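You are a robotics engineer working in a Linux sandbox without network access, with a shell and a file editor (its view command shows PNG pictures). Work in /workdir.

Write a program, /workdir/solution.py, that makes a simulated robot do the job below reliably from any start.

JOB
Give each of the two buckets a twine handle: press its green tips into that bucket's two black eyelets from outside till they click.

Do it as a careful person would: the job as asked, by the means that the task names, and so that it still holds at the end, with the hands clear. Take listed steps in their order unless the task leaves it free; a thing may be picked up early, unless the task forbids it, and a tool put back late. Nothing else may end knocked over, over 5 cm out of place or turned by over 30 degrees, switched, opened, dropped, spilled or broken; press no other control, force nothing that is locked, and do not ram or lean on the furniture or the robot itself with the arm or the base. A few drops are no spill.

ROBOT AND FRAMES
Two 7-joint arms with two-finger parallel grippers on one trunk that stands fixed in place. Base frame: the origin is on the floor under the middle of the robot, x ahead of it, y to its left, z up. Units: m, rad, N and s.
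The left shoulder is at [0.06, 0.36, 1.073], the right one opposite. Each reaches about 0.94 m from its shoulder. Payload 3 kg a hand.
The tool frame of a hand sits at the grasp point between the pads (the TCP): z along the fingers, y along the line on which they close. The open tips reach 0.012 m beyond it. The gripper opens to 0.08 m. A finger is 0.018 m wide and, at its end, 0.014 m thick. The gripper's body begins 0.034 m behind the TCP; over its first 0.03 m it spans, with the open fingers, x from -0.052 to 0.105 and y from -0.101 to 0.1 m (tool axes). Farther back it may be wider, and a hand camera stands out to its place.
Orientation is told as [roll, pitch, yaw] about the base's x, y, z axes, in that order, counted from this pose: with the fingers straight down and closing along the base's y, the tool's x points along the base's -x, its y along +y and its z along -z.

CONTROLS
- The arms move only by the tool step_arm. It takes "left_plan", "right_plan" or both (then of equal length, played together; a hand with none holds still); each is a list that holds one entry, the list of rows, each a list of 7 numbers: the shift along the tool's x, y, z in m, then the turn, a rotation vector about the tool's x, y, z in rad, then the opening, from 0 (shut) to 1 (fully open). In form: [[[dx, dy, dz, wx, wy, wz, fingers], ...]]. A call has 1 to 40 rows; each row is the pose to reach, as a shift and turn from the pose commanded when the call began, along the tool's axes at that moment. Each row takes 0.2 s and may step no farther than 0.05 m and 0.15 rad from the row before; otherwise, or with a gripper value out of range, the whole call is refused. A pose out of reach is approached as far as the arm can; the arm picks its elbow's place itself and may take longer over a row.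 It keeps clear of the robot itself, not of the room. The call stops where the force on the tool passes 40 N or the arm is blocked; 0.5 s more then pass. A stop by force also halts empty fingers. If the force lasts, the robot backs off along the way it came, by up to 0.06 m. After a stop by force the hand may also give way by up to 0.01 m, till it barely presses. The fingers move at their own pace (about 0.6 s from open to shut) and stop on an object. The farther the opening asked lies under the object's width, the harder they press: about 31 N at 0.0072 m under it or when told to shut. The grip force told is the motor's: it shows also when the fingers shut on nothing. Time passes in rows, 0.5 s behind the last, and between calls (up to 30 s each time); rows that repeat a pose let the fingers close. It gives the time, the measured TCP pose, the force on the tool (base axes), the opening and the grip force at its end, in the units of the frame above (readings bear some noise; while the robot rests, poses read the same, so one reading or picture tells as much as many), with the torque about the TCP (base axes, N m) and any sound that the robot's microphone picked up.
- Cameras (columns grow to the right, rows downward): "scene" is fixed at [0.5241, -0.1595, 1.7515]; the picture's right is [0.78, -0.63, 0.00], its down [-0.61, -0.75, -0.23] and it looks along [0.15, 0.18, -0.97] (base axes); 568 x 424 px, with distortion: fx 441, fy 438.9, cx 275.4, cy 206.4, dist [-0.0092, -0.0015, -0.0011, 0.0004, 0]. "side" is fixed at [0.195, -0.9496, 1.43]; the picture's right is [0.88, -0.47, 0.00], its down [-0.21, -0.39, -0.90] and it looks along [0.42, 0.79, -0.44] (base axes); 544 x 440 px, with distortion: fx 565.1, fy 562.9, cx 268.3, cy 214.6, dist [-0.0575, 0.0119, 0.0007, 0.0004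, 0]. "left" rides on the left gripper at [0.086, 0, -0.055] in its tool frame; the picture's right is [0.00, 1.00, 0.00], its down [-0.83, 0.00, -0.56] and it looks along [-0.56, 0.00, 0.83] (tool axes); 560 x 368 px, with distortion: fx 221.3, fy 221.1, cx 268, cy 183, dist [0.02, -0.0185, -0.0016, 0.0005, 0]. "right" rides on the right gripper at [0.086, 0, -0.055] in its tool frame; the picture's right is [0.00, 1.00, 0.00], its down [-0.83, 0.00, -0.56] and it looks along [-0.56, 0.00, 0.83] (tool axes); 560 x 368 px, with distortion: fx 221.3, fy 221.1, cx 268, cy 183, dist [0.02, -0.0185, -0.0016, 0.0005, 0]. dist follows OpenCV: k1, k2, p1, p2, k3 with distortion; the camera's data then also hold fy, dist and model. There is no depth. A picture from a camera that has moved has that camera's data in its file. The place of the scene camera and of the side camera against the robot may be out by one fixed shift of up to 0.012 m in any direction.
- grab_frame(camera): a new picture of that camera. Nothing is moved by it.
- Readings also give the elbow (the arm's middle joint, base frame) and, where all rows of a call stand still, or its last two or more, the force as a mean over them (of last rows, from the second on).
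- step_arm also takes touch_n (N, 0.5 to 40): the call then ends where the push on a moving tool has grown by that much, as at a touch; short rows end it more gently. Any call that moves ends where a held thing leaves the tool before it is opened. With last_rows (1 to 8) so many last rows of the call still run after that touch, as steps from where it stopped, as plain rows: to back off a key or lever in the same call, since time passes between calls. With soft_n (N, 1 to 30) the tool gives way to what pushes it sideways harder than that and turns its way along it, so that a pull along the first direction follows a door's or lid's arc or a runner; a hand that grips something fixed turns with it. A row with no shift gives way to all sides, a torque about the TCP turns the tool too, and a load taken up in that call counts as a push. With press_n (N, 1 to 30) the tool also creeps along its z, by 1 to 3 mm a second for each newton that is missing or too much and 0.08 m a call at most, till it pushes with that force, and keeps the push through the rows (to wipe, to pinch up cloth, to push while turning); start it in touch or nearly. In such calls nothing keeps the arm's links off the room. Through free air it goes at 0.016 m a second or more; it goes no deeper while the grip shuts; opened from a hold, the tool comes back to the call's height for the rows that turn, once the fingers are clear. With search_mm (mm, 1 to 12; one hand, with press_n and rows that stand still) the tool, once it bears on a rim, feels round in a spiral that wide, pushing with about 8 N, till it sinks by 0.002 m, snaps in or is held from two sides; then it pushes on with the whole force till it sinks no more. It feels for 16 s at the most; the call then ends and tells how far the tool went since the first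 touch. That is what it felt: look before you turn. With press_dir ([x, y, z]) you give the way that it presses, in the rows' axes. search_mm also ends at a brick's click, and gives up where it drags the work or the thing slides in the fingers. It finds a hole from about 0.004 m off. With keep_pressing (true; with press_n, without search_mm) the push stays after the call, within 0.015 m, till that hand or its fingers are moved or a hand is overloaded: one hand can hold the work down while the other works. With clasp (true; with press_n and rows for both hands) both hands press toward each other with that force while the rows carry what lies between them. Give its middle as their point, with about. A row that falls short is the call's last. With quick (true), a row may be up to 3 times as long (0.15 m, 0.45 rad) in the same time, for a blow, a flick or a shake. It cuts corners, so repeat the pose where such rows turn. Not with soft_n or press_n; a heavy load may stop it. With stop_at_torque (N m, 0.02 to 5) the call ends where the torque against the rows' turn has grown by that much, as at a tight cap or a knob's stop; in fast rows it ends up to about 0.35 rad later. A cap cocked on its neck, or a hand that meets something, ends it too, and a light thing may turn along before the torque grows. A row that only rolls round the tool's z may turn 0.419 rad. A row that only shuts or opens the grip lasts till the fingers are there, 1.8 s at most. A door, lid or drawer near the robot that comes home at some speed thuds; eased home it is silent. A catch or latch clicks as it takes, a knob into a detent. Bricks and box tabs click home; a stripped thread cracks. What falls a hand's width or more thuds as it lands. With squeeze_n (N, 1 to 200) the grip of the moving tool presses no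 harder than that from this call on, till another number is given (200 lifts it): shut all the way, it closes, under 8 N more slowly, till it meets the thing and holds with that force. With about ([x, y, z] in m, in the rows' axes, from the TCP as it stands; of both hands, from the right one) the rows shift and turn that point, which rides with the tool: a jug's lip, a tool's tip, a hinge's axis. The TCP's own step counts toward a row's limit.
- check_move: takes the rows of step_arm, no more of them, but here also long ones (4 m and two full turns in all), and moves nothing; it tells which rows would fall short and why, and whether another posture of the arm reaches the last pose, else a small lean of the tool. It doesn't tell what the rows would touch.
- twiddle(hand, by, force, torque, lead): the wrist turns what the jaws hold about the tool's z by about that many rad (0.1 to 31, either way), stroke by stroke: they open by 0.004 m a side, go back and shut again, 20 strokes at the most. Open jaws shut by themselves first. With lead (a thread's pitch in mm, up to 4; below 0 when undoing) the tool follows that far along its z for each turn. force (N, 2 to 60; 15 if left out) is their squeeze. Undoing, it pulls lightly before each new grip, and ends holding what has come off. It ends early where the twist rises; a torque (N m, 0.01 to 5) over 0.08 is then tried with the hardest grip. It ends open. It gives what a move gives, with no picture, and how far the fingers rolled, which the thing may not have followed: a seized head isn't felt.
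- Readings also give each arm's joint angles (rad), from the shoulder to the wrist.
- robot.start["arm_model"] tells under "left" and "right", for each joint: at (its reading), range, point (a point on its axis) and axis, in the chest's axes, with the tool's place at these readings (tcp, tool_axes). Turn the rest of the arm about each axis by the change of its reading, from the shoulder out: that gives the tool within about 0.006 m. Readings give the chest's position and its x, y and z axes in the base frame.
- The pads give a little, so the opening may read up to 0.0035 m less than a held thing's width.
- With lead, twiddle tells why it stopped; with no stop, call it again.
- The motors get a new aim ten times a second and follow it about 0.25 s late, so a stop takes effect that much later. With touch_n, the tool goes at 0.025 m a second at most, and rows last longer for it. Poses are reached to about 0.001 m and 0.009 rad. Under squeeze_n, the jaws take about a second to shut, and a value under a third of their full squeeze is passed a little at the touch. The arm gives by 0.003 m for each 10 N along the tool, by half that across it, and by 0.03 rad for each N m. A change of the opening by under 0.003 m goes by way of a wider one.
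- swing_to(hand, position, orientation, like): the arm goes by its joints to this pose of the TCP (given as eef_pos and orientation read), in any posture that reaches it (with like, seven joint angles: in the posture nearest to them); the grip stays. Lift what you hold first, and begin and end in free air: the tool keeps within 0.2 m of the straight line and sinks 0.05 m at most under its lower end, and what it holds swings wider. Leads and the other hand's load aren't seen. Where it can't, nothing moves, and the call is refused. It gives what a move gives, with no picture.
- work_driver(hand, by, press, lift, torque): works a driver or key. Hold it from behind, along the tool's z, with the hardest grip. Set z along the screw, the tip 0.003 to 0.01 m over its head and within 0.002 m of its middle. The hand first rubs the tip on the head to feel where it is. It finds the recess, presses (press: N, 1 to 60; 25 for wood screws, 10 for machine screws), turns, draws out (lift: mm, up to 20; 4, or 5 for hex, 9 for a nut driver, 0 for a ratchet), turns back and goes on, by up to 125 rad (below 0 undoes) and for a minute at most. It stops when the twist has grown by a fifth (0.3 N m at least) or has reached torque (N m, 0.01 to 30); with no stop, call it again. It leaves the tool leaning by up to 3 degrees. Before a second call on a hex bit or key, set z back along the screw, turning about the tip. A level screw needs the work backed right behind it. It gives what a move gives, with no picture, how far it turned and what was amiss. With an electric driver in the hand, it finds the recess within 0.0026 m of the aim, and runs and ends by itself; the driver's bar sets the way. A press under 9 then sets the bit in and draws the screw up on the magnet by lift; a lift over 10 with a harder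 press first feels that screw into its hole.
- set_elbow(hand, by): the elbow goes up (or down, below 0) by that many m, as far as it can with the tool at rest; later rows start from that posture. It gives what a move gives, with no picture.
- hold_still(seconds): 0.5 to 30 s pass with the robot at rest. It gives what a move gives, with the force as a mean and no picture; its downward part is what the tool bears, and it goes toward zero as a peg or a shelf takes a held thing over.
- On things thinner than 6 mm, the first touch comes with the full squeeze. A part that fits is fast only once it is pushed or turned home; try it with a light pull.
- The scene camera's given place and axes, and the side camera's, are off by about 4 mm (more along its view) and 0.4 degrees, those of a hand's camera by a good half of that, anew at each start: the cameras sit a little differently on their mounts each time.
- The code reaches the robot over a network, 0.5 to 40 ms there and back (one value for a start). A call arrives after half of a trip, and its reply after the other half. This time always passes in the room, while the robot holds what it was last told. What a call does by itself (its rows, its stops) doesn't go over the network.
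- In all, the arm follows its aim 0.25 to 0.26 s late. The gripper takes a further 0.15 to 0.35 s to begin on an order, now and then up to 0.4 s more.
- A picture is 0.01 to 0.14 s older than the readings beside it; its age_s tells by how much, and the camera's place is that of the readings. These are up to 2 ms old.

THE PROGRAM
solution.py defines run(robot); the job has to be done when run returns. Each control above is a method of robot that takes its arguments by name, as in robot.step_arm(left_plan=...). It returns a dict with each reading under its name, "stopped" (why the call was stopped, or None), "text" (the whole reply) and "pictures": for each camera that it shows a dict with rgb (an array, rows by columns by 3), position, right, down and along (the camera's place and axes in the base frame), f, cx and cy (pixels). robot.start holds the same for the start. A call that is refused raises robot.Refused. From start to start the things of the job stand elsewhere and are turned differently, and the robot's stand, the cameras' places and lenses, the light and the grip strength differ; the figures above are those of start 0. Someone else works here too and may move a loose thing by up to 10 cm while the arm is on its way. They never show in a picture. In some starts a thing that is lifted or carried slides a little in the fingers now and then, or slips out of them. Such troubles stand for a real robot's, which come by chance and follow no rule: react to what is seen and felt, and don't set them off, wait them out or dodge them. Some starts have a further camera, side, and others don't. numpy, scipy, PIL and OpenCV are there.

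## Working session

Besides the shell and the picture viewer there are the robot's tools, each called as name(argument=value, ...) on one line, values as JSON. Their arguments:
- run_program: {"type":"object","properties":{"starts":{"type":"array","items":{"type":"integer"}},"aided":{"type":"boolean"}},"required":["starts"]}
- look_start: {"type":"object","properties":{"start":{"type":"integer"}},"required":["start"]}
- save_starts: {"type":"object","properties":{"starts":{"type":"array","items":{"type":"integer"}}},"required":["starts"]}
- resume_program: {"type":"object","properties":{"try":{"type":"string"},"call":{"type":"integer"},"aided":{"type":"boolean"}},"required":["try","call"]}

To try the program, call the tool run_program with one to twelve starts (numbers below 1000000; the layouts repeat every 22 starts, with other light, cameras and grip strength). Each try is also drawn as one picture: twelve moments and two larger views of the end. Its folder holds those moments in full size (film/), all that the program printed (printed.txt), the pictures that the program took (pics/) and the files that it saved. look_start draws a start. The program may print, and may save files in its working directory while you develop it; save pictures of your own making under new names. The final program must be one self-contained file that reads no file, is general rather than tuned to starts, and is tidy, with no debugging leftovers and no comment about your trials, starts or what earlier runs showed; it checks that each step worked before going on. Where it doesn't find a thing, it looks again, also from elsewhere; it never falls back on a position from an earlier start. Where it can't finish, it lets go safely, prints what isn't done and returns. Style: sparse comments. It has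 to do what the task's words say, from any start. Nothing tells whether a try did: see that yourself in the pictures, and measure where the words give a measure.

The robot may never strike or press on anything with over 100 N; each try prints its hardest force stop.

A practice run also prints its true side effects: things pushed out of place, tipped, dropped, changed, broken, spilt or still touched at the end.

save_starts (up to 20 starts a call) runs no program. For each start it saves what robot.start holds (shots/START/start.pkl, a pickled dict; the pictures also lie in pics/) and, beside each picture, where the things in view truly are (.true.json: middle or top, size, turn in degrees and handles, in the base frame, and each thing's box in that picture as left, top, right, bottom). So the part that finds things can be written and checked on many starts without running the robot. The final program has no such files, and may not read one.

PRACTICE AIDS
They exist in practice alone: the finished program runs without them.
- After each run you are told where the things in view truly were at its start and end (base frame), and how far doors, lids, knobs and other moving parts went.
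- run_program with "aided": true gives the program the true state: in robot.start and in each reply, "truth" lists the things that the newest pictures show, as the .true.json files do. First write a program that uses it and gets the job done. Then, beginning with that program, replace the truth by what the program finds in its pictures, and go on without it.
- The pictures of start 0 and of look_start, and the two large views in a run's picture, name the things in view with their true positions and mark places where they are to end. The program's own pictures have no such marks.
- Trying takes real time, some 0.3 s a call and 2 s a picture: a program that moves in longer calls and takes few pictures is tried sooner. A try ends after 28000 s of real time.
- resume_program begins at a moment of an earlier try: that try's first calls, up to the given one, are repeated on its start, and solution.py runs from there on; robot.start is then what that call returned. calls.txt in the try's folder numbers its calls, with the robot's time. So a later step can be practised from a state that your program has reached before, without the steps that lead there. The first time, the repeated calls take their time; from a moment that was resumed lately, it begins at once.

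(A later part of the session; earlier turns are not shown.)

```bash
cd /workdir && cat dev/base.py dev/e4.py dev/t5.py dev/mont.py dev/t1.py
```

```text
import numpy as np, cv2, pickle
from scipy.spatial.transform import Rotation as Rot
R0=np.diag([-1.,1.,-1.])
def rz(a): return Rot.from_euler('z',a).as_matrix()
def ry(a): return Rot.from_euler('y',a).as_matrix()
def rx(a): return Rot.from_euler('x',a).as_matrix()
def down(yaw,pitch=0,roll=0): return rz(yaw)@ry(pitch)@rx(roll)@R0
class B:
    def __init__(s,robot):
        s.r=robot; s.last=robot.start; s.cmd={h:s.pose(h) for h in('left','right')}
        s.g={h:(1.0 if s.last[h+'_grip_width']>0.07 else 0.0) for h in('left','right')}
        s.log=[]
    def pose(s,h):
        return np.array(s.last[h+'_eef_pos']),Rot.from_euler('xyz',s.last[h+'_orientation']).as_matrix()@R0
    def move(s,h,p=None,R=None,g=None,step=0.04,turn=0.13,hold=0,**kw):
        p0,Ra=s.cmd[h]
        p=p0 if p is None else np.array(p,float); R=Ra if R is None else R
        if g is not None: s.g[h]=g
        d=Ra.T@(p-p0); w=Rot.from_matrix(Ra.T@R).as_rotvec()
        n=max(1,int(np.ceil(max(np.linalg.norm(d)/step,np.linalg.norm(w)/turn))))
        n=min(n,40-hold)
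        rows=[[*(d*k/n),*(w*k/n),s.g[h]] for k in range(1,n+1)]
        rows+=[rows[-1]]*hold
        o=s.r.step_arm(**{h+'_plan':[[[float(x) for x in r] for r in rows]]},**kw)
        s.last=o
        s.cmd[h]=s.pose(h) if (o['stopped'] or 'press_n' in kw or 'soft_n' in kw) else (p,R)
        e=s.pose(h)[0]-p
        print(h,'t',o['time'],'pos',o[h+'_eef_pos'],'err',np.round(e*1000,1),'F',o[h+'_force'],'w',o[h+'_grip_width'],'stop',o['stopped'],[l for l in o['text'].split('\n') if not l.startswith(('left','right','chest','time'))])
        return o
    def settle(s,h,t=0.5):
        o=s.last=s.r.hold_still(seconds=t); p,R=s.pose(h)
        print('  settle',h,'t',o['time'],'err',np.round((p-s.cmd[h][0])*1000,1),np.round(Rot.from_matrix(R@s.cmd[h][1].T).as_rotvec()*1000),'F',o[h+'_force'],'T',o[h+'_torque'],'w',o[h+'_grip_width'],o[h+'_finger_force'])
        return o
    def exact(s,h,p,R=None,n=3,tol=0.0004,**kw):
        p=np.array(p,float); R=s.cmd[h][1] if R is None else R
        for i in range(n):
            q,Q=s.pose(h); e=p-q; w=Rot.from_matrix(R@Q.T).as_rotvec()
            print('   exact err',np.round(-e*1000,2),np.round(-w*1000))
            if np.linalg.norm(e)<tol and np.linalg.norm(w)<0.01: break
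            s.move(h,s.cmd[h][0]+e,Rot.from_rotvec(w).as_matrix()@s.cmd[h][1],hold=1,**kw)
    def path(s,h,poses,**kw):
        p0,Ra=s.cmd[h]
        rows=[[*(Ra.T@(p-p0)),*Rot.from_matrix(Ra.T@R).as_rotvec(),s.g[h]] for p,R in poses]
        o=s.last=s.r.step_arm(**{h+'_plan':[[[float(x) for x in r] for r in rows]]},**kw)
        s.cmd[h]=s.pose(h) if o['stopped'] else poses[-1]
        print(h,'path t',o['time'],'err',np.round((s.pose(h)[0]-poses[-1][0])*1000,1),o[h+'_force'],o[h+'_grip_width'],o['stopped'])
    def grab(s,c,name=None):
        o=s.r.grab_frame(camera=c)
        pic=o['pictures'][c]
        s.log.append(dict(name=name,cam=c,pic=pic,truth=o.get('truth'),read={k:v for k,v in s.last.items() if k not in('pictures','text','truth')}))
        return o
    def save(s): pickle.dump(s.log,open('log.pkl','wb'))
def Kof(p): return np.array([[p['f'],0,p['cx']],[0,p.get('fy',p['f']),p['cy']],[0,0,1.]])
def Rof(p): return np.array([p['right'],p['down'],p['along']],float)
def proj(p,X):
    X=np.asarray(X,float); c=(X-p['position'])@Rof(p).T
    x,y=c[...,0]/c[...,2],c[...,1]/c[...,2]; k1,k2,p1,p2,k3=p['dist']; r2=x*x+y*y
    k=1+r2*(k1+r2*(k2+r2*k3))
    return np.stack([p['f']*(x*k+2*p1*x*y+p2*(r2+2*x*x))+p['cx'],p['fy']*(y*k+p1*(r2+2*y*y)+2*p2*x*y)+p['cy']],-1)
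def ray(p,uv):
    n=cv2.undistortPointsIter(np.array(uv,float).reshape(-1,1,2),Kof(p),np.array(p['dist'],float),None,None,(3,30,1e-8)).reshape(-1,2)
    d=np.c_[n,np.ones(len(n))]@Rof(p)
    return (d/np.linalg.norm(d,axis=1)[:,None]).reshape(np.shape(uv)[:-1]+(3,))
def tri(obs):
    A=np.zeros((3,3));b=np.zeros(3)
    for p,uv in obs:
        d=ray(p,uv);M=np.eye(3)-np.outer(d,d);A+=M;b+=M@p['position']
    return np.linalg.solve(A,b)

def U(a): return np.array([np.cos(a),np.sin(a),0.])
Z=np.array([0,0,1.]); D=np.radians
def things(o,n): return [t for t in o['truth'] if t['name']==n]

def rimpose(c,az,side,z=0.868,tilt=D(7),r=0.083):
    return np.array([c[0],c[1],z])+r*U(az),Rot.from_rotvec(tilt*U(az+np.pi/2)).as_matrix()@down(az+side*np.pi/2)
def run(robot):
    b=B(robot); b.g={'left':0,'right':0}
    c=np.array([0.71,-0.134,0]); a=D(-45); n=-U(a)
    p0,R=b.pose('right'); b.cmd['right']=(p0,R)
    import io,contextlib
    for k in [4,8,10,12,13,14,15,16,17,18,19,20,21,22,23,24,25]:
        with contextlib.redirect_stdout(io.StringIO()):
            o=b.move('right',p0+n*k/1000-0.0007*Z,hold=3)
        p=b.pose('right')[0]-p0
        extra=[l for l in o['text'].split('\n') if not l.startswith(('left','right','chest','time'))]
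        print(k,np.round(np.array([p@n,p@U(a+np.pi/2),p[2]])*1000,1),'F',round(np.array(o['right_force'])@n,1),round(np.array(o['right_force'])@U(a+np.pi/2),1),o['right_force'][2],'FL',round(np.array(o['left_force'])@n,1),extra)
        if k in(12,16,20): b.grab('right',str(k))
        if abs(np.array(o['right_force'])@n)>20: break
    b.grab('right'); b.grab('left')
    b.move('right',g=0.4); b.move('right',b.cmd['right'][0]+0.05*Z);b.grab('right');b.grab('left')
    b.save()
import sys,pickle,time;sys.path.insert(0,'dev')
exec(open('dev/p1_vision.py').read()+open('dev/p2_plan.py').read())
from t1 import truth
def show(p,b):
    if p is None: return 'NONE'
    f=lambda pl:f"({(pl[0]-b.home[0])*1000:.0f},{(pl[1]-b.home[1])*1000:.0f},{(pl[2]-b.home[2])/DEG:.0f})"
    return f"c{p.cost:.1f} psi{wrap(p.place[2]+p.eyelet*np.pi)/DEG:.0f} off{wrap(p.grip.bearing,np.pi)/DEG:.0f} "+''.join(s.grip.hand[0]+f(s.end) for s in p.before)+'|'+''.join(s.grip.hand[0]+f(s.end) for s in p.after)
for s in range(22):
    d=pickle.load(open(f'shots/{s}/start.pkl','rb'))
    vs=[View(d['pictures'][h],d[h+'_grip_width']) for h in HANDS]
    bs=sorted([Bucket(c,eyelet_angle(vs,c) or 0) for c in find_rims(vs)[:2]],key=lambda b:-b.centre[1]);tb=Table(vs,bs)
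    T=sorted([t for t in truth(s) if t['name']=='handle tip'],key=lambda t:-t['centre'][1])
    tips=[Tip(np.array(t['centre']),(t['yaw']+180)*DEG) for t in T]
    if s in(1,2,3,8,16,17): tips[0].angle=-150*DEG;tips[1].angle=-150*DEG
    for h,b,o,mine in(('left',bs[0],bs[1],tips[:2]),('right',bs[1],bs[0],tips[2:])):
        b.home=b.place;out=[];t0=time.time()
        for k in range(2):
            p=Planner(tb,b,[o],tips).plan(h,mine);out.append(show(p,b))
            if p is None: break
            mine.remove(p.tip);tips=[t for t in tips if t is not p.tip];b.filled.append(p.eyelet);b.centre=at_height(p.place,TABLE_Z);b.angle=p.place[2]
        r=Planner(tb,b,[o],tips).route(b.place,b.home)
        print(s,h[0],' ; '.join(out),'home',None if r is None else len(r),f'{time.time()-t0:.1f}s')
        b.centre=at_height(b.home,TABLE_Z);b.angle=b.home[2]
import sys,pickle,cv2,numpy as np
def mont(ims,cols,fn):
    h=max(i.shape[0] for i in ims); w=max(i.shape[1] for i in ims)
    ims=[cv2.copyMakeBorder(i,0,h-i.shape[0],0,w-i.shape[1],0) for i in ims]
    while len(ims)%cols: ims.append(ims[0]*0)
    cv2.imwrite(fn,np.vstack([np.hstack(ims[r:r+cols]) for r in range(0,len(ims),cols)]))
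if __name__=='__main__':
    L=pickle.load(open(sys.argv[1]+'/log.pkl','rb'))
    ims=[]
    idx=eval(sys.argv[3]) if len(sys.argv)>3 else range(len(L))
    k=float(sys.argv[4]) if len(sys.argv)>4 else 1
    for i in idx:
        e=L[i]
        im=cv2.resize(e['pic']['rgb'][:,:,::-1],None,fx=k,fy=k,interpolation=cv2.INTER_CUBIC); cv2.putText(im,f"{i} {e.get('name') or ''}",(5,20),0,0.6,(0,255,255),2); ims.append(im)
    mont(ims,int(sys.argv[2]),'v/m.png')
import sys,pickle,json,time;sys.path.insert(0,'dev')
from p1_vision import *
def truth(s):
    t={}
    for c in('scene','side','left','right'):
        try:
            for th in json.load(open(f'shots/{s}/pics/000_{c}.true.json'))['things']: t[(th['name'],tuple(th['centre']))]=th
        except FileNotFoundError: pass
    return list(t.values())
if __name__=='__main__':
  SH=[]
  for s in range(22):
    d=pickle.load(open(f'shots/{s}/start.pkl','rb'));t0=time.time()
    vs=[];out=[]
    for h in HANDS:
        sh,q=camera_shift([View(d['pictures'][h],d[h+'_grip_width'])]);SH.append(sh)
        out.append(f"{np.round(sh*1000,1)} {q:.2f}")
        vs.append(View(d['pictures'][h],d[h+'_grip_width'],sh))
    t1=time.time()
    B=[t for t in truth(s) if 'bucket' in t['name']]
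    for c in find_rims(vs):
        b=min(B,key=lambda b:length(b['centre'][:2]-c[:2]));a=eyelet_angle(vs,c)
        out.append(f"{np.round((c[:2]-b['centre'][:2])*1000,1)} {None if a is None else round(wrap(a/DEG-b['yaw']+135,180),1)}")
    print(s,' | '.join(out),round(t1-t0,2),round(time.time()-t1,2))
  print(np.mean(SH,0),np.std(SH,0))
```

View /workdir/start0/pics/000_scene.png

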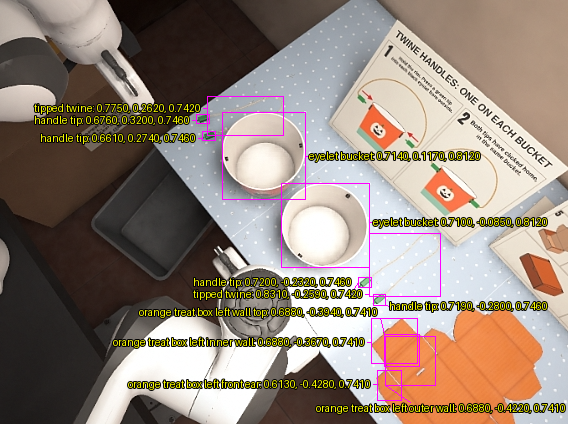

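```bash
cd /workdir && cat dev/e2.py dev/e3.py; cat runs/006_start4/printed.txt | head -40; cat runs/005_start4/calls.txt | head -50; ls runs/005_start4 runs/005_start4/*; python3 dev/t5.py 2>&1 | head -50
```

```text
def run(robot):
    b=B(robot)
    t=np.array([0.656,-0.347,0.746]); ya=D(146)
    g=t-0.008*U(ya)
    b.move('right',g+0.25*Z,down(D(70)),g=0.45)
    b.move('right',g+0.05*Z,down(ya)); b.settle('right'); b.settle('right'); b.settle('right',2); b.grab('right','above')
    b.move('right',g+0.01*Z); b.settle('right'); b.settle('right');b.grab('right','at'); b.grab('scene')
    b.move('right',g=0); b.settle('right'); b.grab('right','shut')
    b.move('right',g+0.25*Z); b.settle('right'); b.grab('right','lift'); b.grab('side')
    c=np.array([0.71,0.075,0]); a=D(-12)
    ha=a+D(18)
    R=down(ha+np.pi/2-np.pi,0,0)
    R=Rot.from_rotvec(D(7)*U(ha+np.pi/2)).as_matrix()@R
    b.move('left',c+0.084*U(ha)+0.95*Z,R,g=0.5); b.settle('left'); b.grab('left','hold above')
    b.move('left',c+0.083*U(ha)+0.872*Z); b.settle('left'); b.grab('left','hold at')
    b.move('left',g=0); b.settle('left'); o=b.grab('left','hold shut'); print(things(o,'eyelet bucket'))
    b.move('right',[0.56,-0.2,1.0],down(D(60)))
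    b.move('right',c-0.135*U(a)+0.95*Z,down(a))
    b.move('right',c-0.135*U(a)+0.88*Z); b.settle('right'); b.grab('right','pre')
    b.move('right',c-0.118*U(a)+0.88*Z); b.settle('right'); b.grab('right','pre2'); b.grab('left'); b.grab('side'); o=b.grab('scene')
    print(things(o,'eyelet bucket'),things(o,'handle tip'))
    b.save()
def run(robot):
    b=B(robot)
    c=np.array([0.71,-0.135,0]); a=D(12)
    b.move('right',[0.6,-0.4,1.05],down(D(70)),g=0.45)
    ha=a+D(162)
    p,R=rimpose(c,ha,-1)
    b.move('left',p+0.13*Z,R,g=0.4); b.move('left',p+0.04*Z); b.exact('left',p+0.04*Z,R); b.move('left',b.cmd['left'][0]-0.04*Z); b.exact('left',p,R)
    b.move('left',g=0); o=b.grab('left','hold'); print(things(o,'eyelet bucket'))
    b.path('left',[rimpose(c,ha-D(57)*k/15,-1,z=0.869) for k in range(1,16)])
    b.exact('left',*rimpose(c,ha-D(57),-1))
    o=b.grab('left','turned'); print(things(o,'eyelet bucket'))
    t=np.array([0.656,-0.347,0.746]); ya=D(146)
    g=t-0.008*U(ya)
    R=down(ya,D(-10))
    b.move('right',g+0.25*Z,R); b.move('right',g+0.03*Z); b.exact('right',g+0.03*Z,R)
    b.move('right',b.cmd['right'][0]-0.021*Z);  b.exact('right',g+0.009*Z,R); b.grab('right','at')
    b.move('right',g=0);  b.grab('right','shut')
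    print('GRIP',b.pose('right'))
    b.move('right',g+0.135*Z); b.grab('right','lift')
    a=a-D(57); R=down(a+np.pi,D(-10))
    for r in (0.145,0.13,0.118):
        p=c+r*U(a)+0.879*Z
        b.move('right',p,R); b.exact('right',p,R); o=b.grab('right','pre')
        print(things(o,'eyelet bucket'),things(o,'handle tip'))
    b.grab('left'); b.grab('side'); b.grab('scene')
    b.save()
4 [ 4.  -0.5  0.1] F 0.1 -0.4 0.0 FL -0.1 []
8 [ 7.2 -0.1 -0.2] F -0.4 0.4 -0.4 FL 0.7 []
10 [10.4 -0.6 -0.8] F -0.2 0.2 0.5 FL 0.7 []
12 [11.  -0.3 -0.7] F 0.4 -0.5 0.8 FL -0.9 []
13 [12.1 -0.1 -0.6] F -0.3 -0.7 -0.4 FL 0.0 []
14 [13.1 -0.4 -0.6] F -1.6 -0.3 0.3 FL 1.4 []
15 [13.8 -0.6 -0.6] F -3.4 0.4 0.3 FL 2.3 []
16 [14.8 -0.7 -0.4] F -4.2 -0.9 0.8 FL 3.9 []
17 [15.4 -1.4 -0.7] F -3.3 -0.8 0.8 FL 4.5 []
18 [16.7 -1.7 -0.7] F -5.3 -0.2 1.6 FL 4.5 []
19 [17.2 -1.8 -0.6] F -5.4 -1.4 1.4 FL 5.2 []
20 [19.  -1.1 -0.4] F -4.3 -0.5 1.3 FL 4.7 []
21 [20.4 -0.7 -0.4] F -4.3 -0.6 0.6 FL 4.1 ['heard: snap']
22 [20.8 -1.  -0.6] F -4.9 -0.2 1.1 FL 4.5 []
23 [20.9 -1.  -0.6] F -6.6 -1.6 0.1 FL 6.9 []
24 [21.4 -2.1 -0.4] F -7.8 -1.6 0.7 FL 6.6 []
25 [21.6 -2.1 -0.1] F -8.3 -0.1 0.5 FL 8.6 []
right t 67.1 pos [0.7757, -0.2011, 0.8778] err [-1.  -0.4 -1. ] F [0.4, 0.1, 0.0] w 0.0322 stop None []
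right t 68.0 pos [0.7762, -0.201, 0.9266] err [-0.5 -0.3 -2.2] F [-0.3, -0.3, 0.3] w 0.0322 stop None []
1 2.5 s step_arm
2 5.5 s step_arm
3 6.8 s step_arm
4 7.7 s step_arm
5 8.6 s step_arm
6 9.6 s step_arm
7 10.5 s step_arm
8 11.4 s step_arm
9 12.3 s step_arm
10 13.2 s step_arm
11 14.5 s step_arm
12 14.5 s grab_frame
13 18.0 s step_arm
14 18.9 s step_arm
15 19.9 s step_arm
16 20.8 s step_arm
17 20.8 s grab_frame
18 23.5 s step_arm
19 25.2 s step_arm
20 26.1 s step_arm
21 27.0 s step_arm
22 27.9 s step_arm
23 28.8 s step_arm
24 29.7 s step_arm
25 30.6 s step_arm
26 31.5 s step_arm
27 31.5 s grab_frame
28 32.6 s step_arm
29 32.7 s grab_frame
30 34.0 s step_arm
31 34.0 s grab_frame
32 35.5 s step_arm
33 36.4 s step_arm
34 37.3 s step_arm
35 38.2 s step_arm
36 38.3 s grab_frame
37 39.0 s step_arm
38 39.9 s step_arm
39 39.9 s grab_frame
40 40.8 s step_arm
41 41.7 s step_arm
42 42.6 s step_arm
43 43.5 s step_arm
44 43.5 s grab_frame
45 43.5 s grab_frame
46 43.6 s grab_frame
47 43.6 s grab_frame
runs/005_start4/calls.txt
runs/005_start4/film.png
runs/005_start4/log.pkl
runs/005_start4/printed.txt
runs/005_start4/solution.py

runs/005_start4:
calls.txt
film
film.png
log.pkl
pics
printed.txt
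solution.py

runs/005_start4/film:
00_0s.png
01_6s.png
02_11s.png
03_11s.png
04_18s.png
05_24s.png
06_29s.png
07_34s.png
08_40s.png
09_40s.png
10_44s.png
11_44s.png

runs/005_start4/pics:
000_left.json
000_left.png
000_right.json
000_right.png
000_scene.json
000_scene.png
000_side.json
000_side.png
014_left.json
014_left.png
020_left.json
020_left.png
032_right.json
032_right.png
034_right.json
034_right.png
037_right.json
037_right.png
042_right.json
042_right.png
046_right.json
046_right.png
051_right.json
051_right.png
052_left.json
052_left.png
053_side.json
053_side.png
054_scene.json
054_scene.png
0 l c3.7 psi90 off-18 l(-15,0,-57)r(-16,0,-62)|r(-16,0,-62) ; c7.3 psi60 off-18 l(-1,-7,8)r(16,-16,88)|r(16,-16,88) home 1 0.7s
0 r c2.9 psi-90 off18 l(0,0,78)l(0,0,78)|l(0,0,78) ; c5.9 psi-40 off-18 l(-55,22,-12)l(-80,32,-52)|l(-80,32,-52) home 1 0.6s
1 l c2.7 psi130 off-18 l(0,-8,-18)r(0,-16,-37)|r(0,-16,-37) ; c4.2 psi50 off-18 r(-64,-32,63)|r(-64,-32,63) home 1 0.5s
1 r c2.8 psi-60 off18 r(0,0,-56)l(0,0,-71)|l(0,0,-71) ; c6.6 psi-20 off-18 r(-45,22,-136)l(-96,48,-211)|l(-96,48,-211) home None 0.5s
2 l c2.4 psi120 off-18 l(0,0,-19)r(0,0,-47)|r(0,0,-47) ; c5.2 psi120 off-18 l(0,0,-197)r(0,0,-227)|r(0,0,-227) home 2 0.6s
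2 r c2.8 psi-60 off18 r(0,0,-49)l(0,0,-69)|l(0,0,-69) ; c6.6 psi-20 off-18 r(-45,22,-134)l(-96,48,-209)|l(-96,48,-209) home None 0.5s
3 l c2.4 psi120 off-18 l(0,0,-19)r(0,0,-48)|r(0,0,-48) ; c5.5 psi70 off-18 l(2,-1,-38)r(32,-16,82)|r(32,-16,82) home 1 0.6s
3 r c2.9 psi-60 off18 r(0,0,-53)l(0,0,-72)|l(0,0,-72) ; c6.0 psi-30 off-18 r(-55,28,-202)l(-64,32,-222)|l(-64,32,-222) home None 0.6s
4 l c2.5 psi110 off-18 l(0,0,-25)r(0,0,-55)|r(0,0,-55) ; c6.0 psi30 off18 r(-96,-48,45)|r(-96,-48,45) home 1 0.8s
4 r c2.2 psi-60 off18 l(0,0,-70)|l(0,0,-70) ; c5.2 psi-60 off18 r(-14,14,-230)l(-16,16,-250)|l(-16,16,-250) home 2 0.7s
5 l c2.8 psi100 off-18 l(0,0,-43)r(0,0,-68)|r(0,0,-68) ; c4.7 psi70 off-18 l(7,-7,-3)r(16,-16,82)|r(16,-16,82) home 1 0.5s
5 r c2.6 psi-110 off18 l(0,0,35)l(0,0,59)|l(0,0,59) ; c4.5 psi-70 off18 r(12,12,-46)l(16,16,-81)|l(16,16,-81) home 1 0.6s
6 l c2.8 psi100 off-18 l(0,0,-43)r(0,0,-68)|r(0,0,-68) ; c5.7 psi30 off-18 l(-33,-13,-23)r(-80,-32,42)|r(-80,-32,42) home 1 0.5s
6 r c2.7 psi-60 off18 l(-16,16,-71)|l(-16,16,-71) ; c5.6 psi-100 off-18 r(-64,16,34)l(-80,16,69)|l(-80,16,69) home 1 0.6s
7 l c2.8 psi100 off-18 l(0,0,-43)r(0,0,-67)|r(0,0,-67) ; c5.9 psi40 off-18 l(-30,-18,-22)r(-80,-48,53)|r(-80,-48,53) home 1 0.5s
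7 r c5.5 psi-90 off30 r(48,16,78)l(48,16,78)|l(48,16,78) ; c7.0 psi-80 off18 r(64,16,-7)l(80,16,-92)|l(32,0,-92) home 1 0.5s
8 l c2.6 psi110 off-18 l(0,0,-29)r(0,0,-58)|r(0,0,-58) ; c4.7 psi50 off-18 l(-9,5,-23)r(-32,16,62)|r(-32,16,62) home 1 0.6s
8 r c3.0 psi-60 off18 l(0,16,-75)|l(0,16,-75) ; c6.5 psi-30 off-18 r(-67,43,-200)l(-80,48,-225)|l(-80,48,-225) home None 0.5s
9 l c3.9 psi100 off-18 r(18,-9,-26)r(32,-16,-46)|r(32,-16,-46) ; c6.2 psi90 off-18 r(37,-16,9)r(48,-16,124)|r(16,0,124) home 1 0.5s
9 r c2.9 psi-60 off18 r(0,0,-54)l(0,0,-73)|l(0,0,-73) ; c5.5 psi-60 off-18 r(-11,22,-198)l(-16,32,-253)|l(-16,32,-253) home None 0.6s
10 l c3.2 psi130 off-18 r(8,-8,-18)r(16,-16,-37)|r(16,-16,-37) ; c6.3 psi80 off-18 r(80,-16,93)|r(48,0,93) home 1 0.5s
10 r c3.0 psi-60 off18 r(0,0,-54)l(0,0,-73)|l(0,0,-73) ; c5.3 psi-110 off18 r(-42,0,42)l(-48,0,57)|l(-48,0,57) home 1 0.6s
11 l c2.2 psi110 off-18 l(0,0,-9)r(0,0,-38)|r(0,0,-38) ; c6.9 psi90 off-18 l(9,-3,-8)r(48,-16,122)|r(48,-16,122) home 1 0.6s
11 r c2.8 psi-60 off18 r(0,0,-56)l(0,0,-71)|l(0,0,-71) ; c5.0 psi-60 off18 r(0,11,-191)l(0,16,-251)|l(0,16,-251) home 1 0.6s
12 l c3.3 psi130 off-18 l(0,-12,-28)r(0,-16,-37)|r(0,-16,-37) ; c6.4 psi40 off18 r(-80,-32,53)|r(-80,-32,53) home 1 0.6s
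12 r c4.3 psi-100 off18 l(0,0,36)l(0,0,61)|l(0,0,61) ; c6.7 psi-40 off-18 l(-45,23,-24)l(-64,32,-59)|l(-64,32,-59) home 1 0.4s
13 l c2.9 psi110 off-18 l(0,-9,-33)r(0,-16,-57)|r(0,-16,-57) ; c4.8 psi70 off-18 l(10,-21,-12)r(32,-32,83)|r(32,-32,83) home 1 0.5s
13 r c4.3 psi-90 off18 l(-48,32,59)l(-48,32,59)|l(-48,32,59) ; c6.5 psi-30 off-18 l(-99,32,-36)l(-112,32,-61)|l(-112,32,-61) home 1 0.6s
14 l c3.2 psi60 off-18 l(0,-3,15)r(0,-16,70)|r(0,-16,70) ; c7.1 psi20 off18 l(-41,-30,130)r(-96,-48,210)|r(-96,-48,210) home None 0.4s
14 r c3.4 psi-120 off18 l(0,0,25)l(0,0,50)|l(0,0,50) ; c4.9 psi-70 off18 r(0,12,-45)l(0,16,-80)|l(0,16,-80) home 1 0.5s
15 l c3.1 psi80 off-18 r(0,0,-74)r(0,0,-74)|r(0,0,-74) ; c8.1 psi70 off-18 r(13,0,-4)r(32,0,96)|r(-32,16,96) home 1 0.6s
15 r c4.1 psi-70 off18 r(-12,12,55)l(-16,16,75)|l(-16,16,75) ; c6.0 psi-50 off-18 r(-50,27,-40)l(-64,32,-85)|l(-64,32,-85) home 1 0.5s
16 l c2.6 psi110 off-18 l(0,0,-29)r(0,0,-58)|r(0,0,-58) ; c4.1 psi60 off18 r(-16,0,72)|r(-16,0,72) home 1 0.6s
16 r c3.0 psi-80 off18 r(0,0,51)l(0,0,81)|l(0,0,81) ; c4.8 psi-70 off18 r(0,13,-59)l(0,16,-89)|l(0,16,-89) home 1 0.5s
17 l c3.2 psi110 off-18 l(0,0,-29)r(0,0,-53)|r(0,0,-53) ; c4.6 psi40 off-18 l(-17,0,-13)r(-48,0,57)|r(-48,0,57) home 1 0.5s
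17 r c2.6 psi-100 off18 l(0,0,29)l(0,0,59)|l(0,0,59) ; c5.0 psi-60 off-18 l(-9,0,-21)l(-16,0,-81)|l(-16,0,-81) home 1 0.7s
18 l c5.0 psi60 off-18 l(0,-3,15)r(0,-16,73)|r(0,-16,73) ; c8.1 psi20 off18 l(-41,-37,133)r(-96,-64,213)|r(-96,-64,213) home None 0.9s
18 r c2.5 psi-110 off18 l(0,0,25)l(0,0,55)|l(0,0,55) ; c5.4 psi-50 off-18 l(-96,32,-65)|l(-96,32,-65) home 1 0.6s
19 l c2.7 psi130 off-18 l(0,-8,-19)r(0,-16,-38)|r(0,-16,-38) ; c4.8 psi40 off-18 r(-96,-32,52)|r(-96,-32,52) home 1 0.5s
19 r c2.9 psi-60 off18 r(0,0,-53)l(0,0,-73)|l(0,0,-73) ; c6.6 psi-20 off-18 r(-45,22,-138)l(-96,48,-213)|l(-96,48,-213) home None 0.8s
20 l c3.1 psi80 off-18 l(0,0,-36)r(0,0,-61)|r(0,0,-61) ; c5.6 psi70 off-18 l(-9,0,39)r(-16,0,109)|r(-16,0,109) home 1 0.5s
20 r c2.6 psi-110 off18 l(0,0,29)l(0,0,59)|l(0,0,59) ; c4.0 psi-50 off-18 l(-16,0,-61)|l(-16,0,-61) home 1 0.6s
21 l c3.9 psi140 off-18 l(0,-11,-18)r(0,-16,-27)|r(0,-16,-27) ; c5.0 psi40 off-18 r(-96,-32,53)|r(-96,-32,53) home 1 0.4s
21 r c3.0 psi-60 off18 r(0,0,-54)l(0,0,-74)|l(0,0,-74) ; c5.2 psi-50 off18 r(-12,0,-199)l(-16,0,-244)|l(-16,0,-244) home 1 0.7s
```

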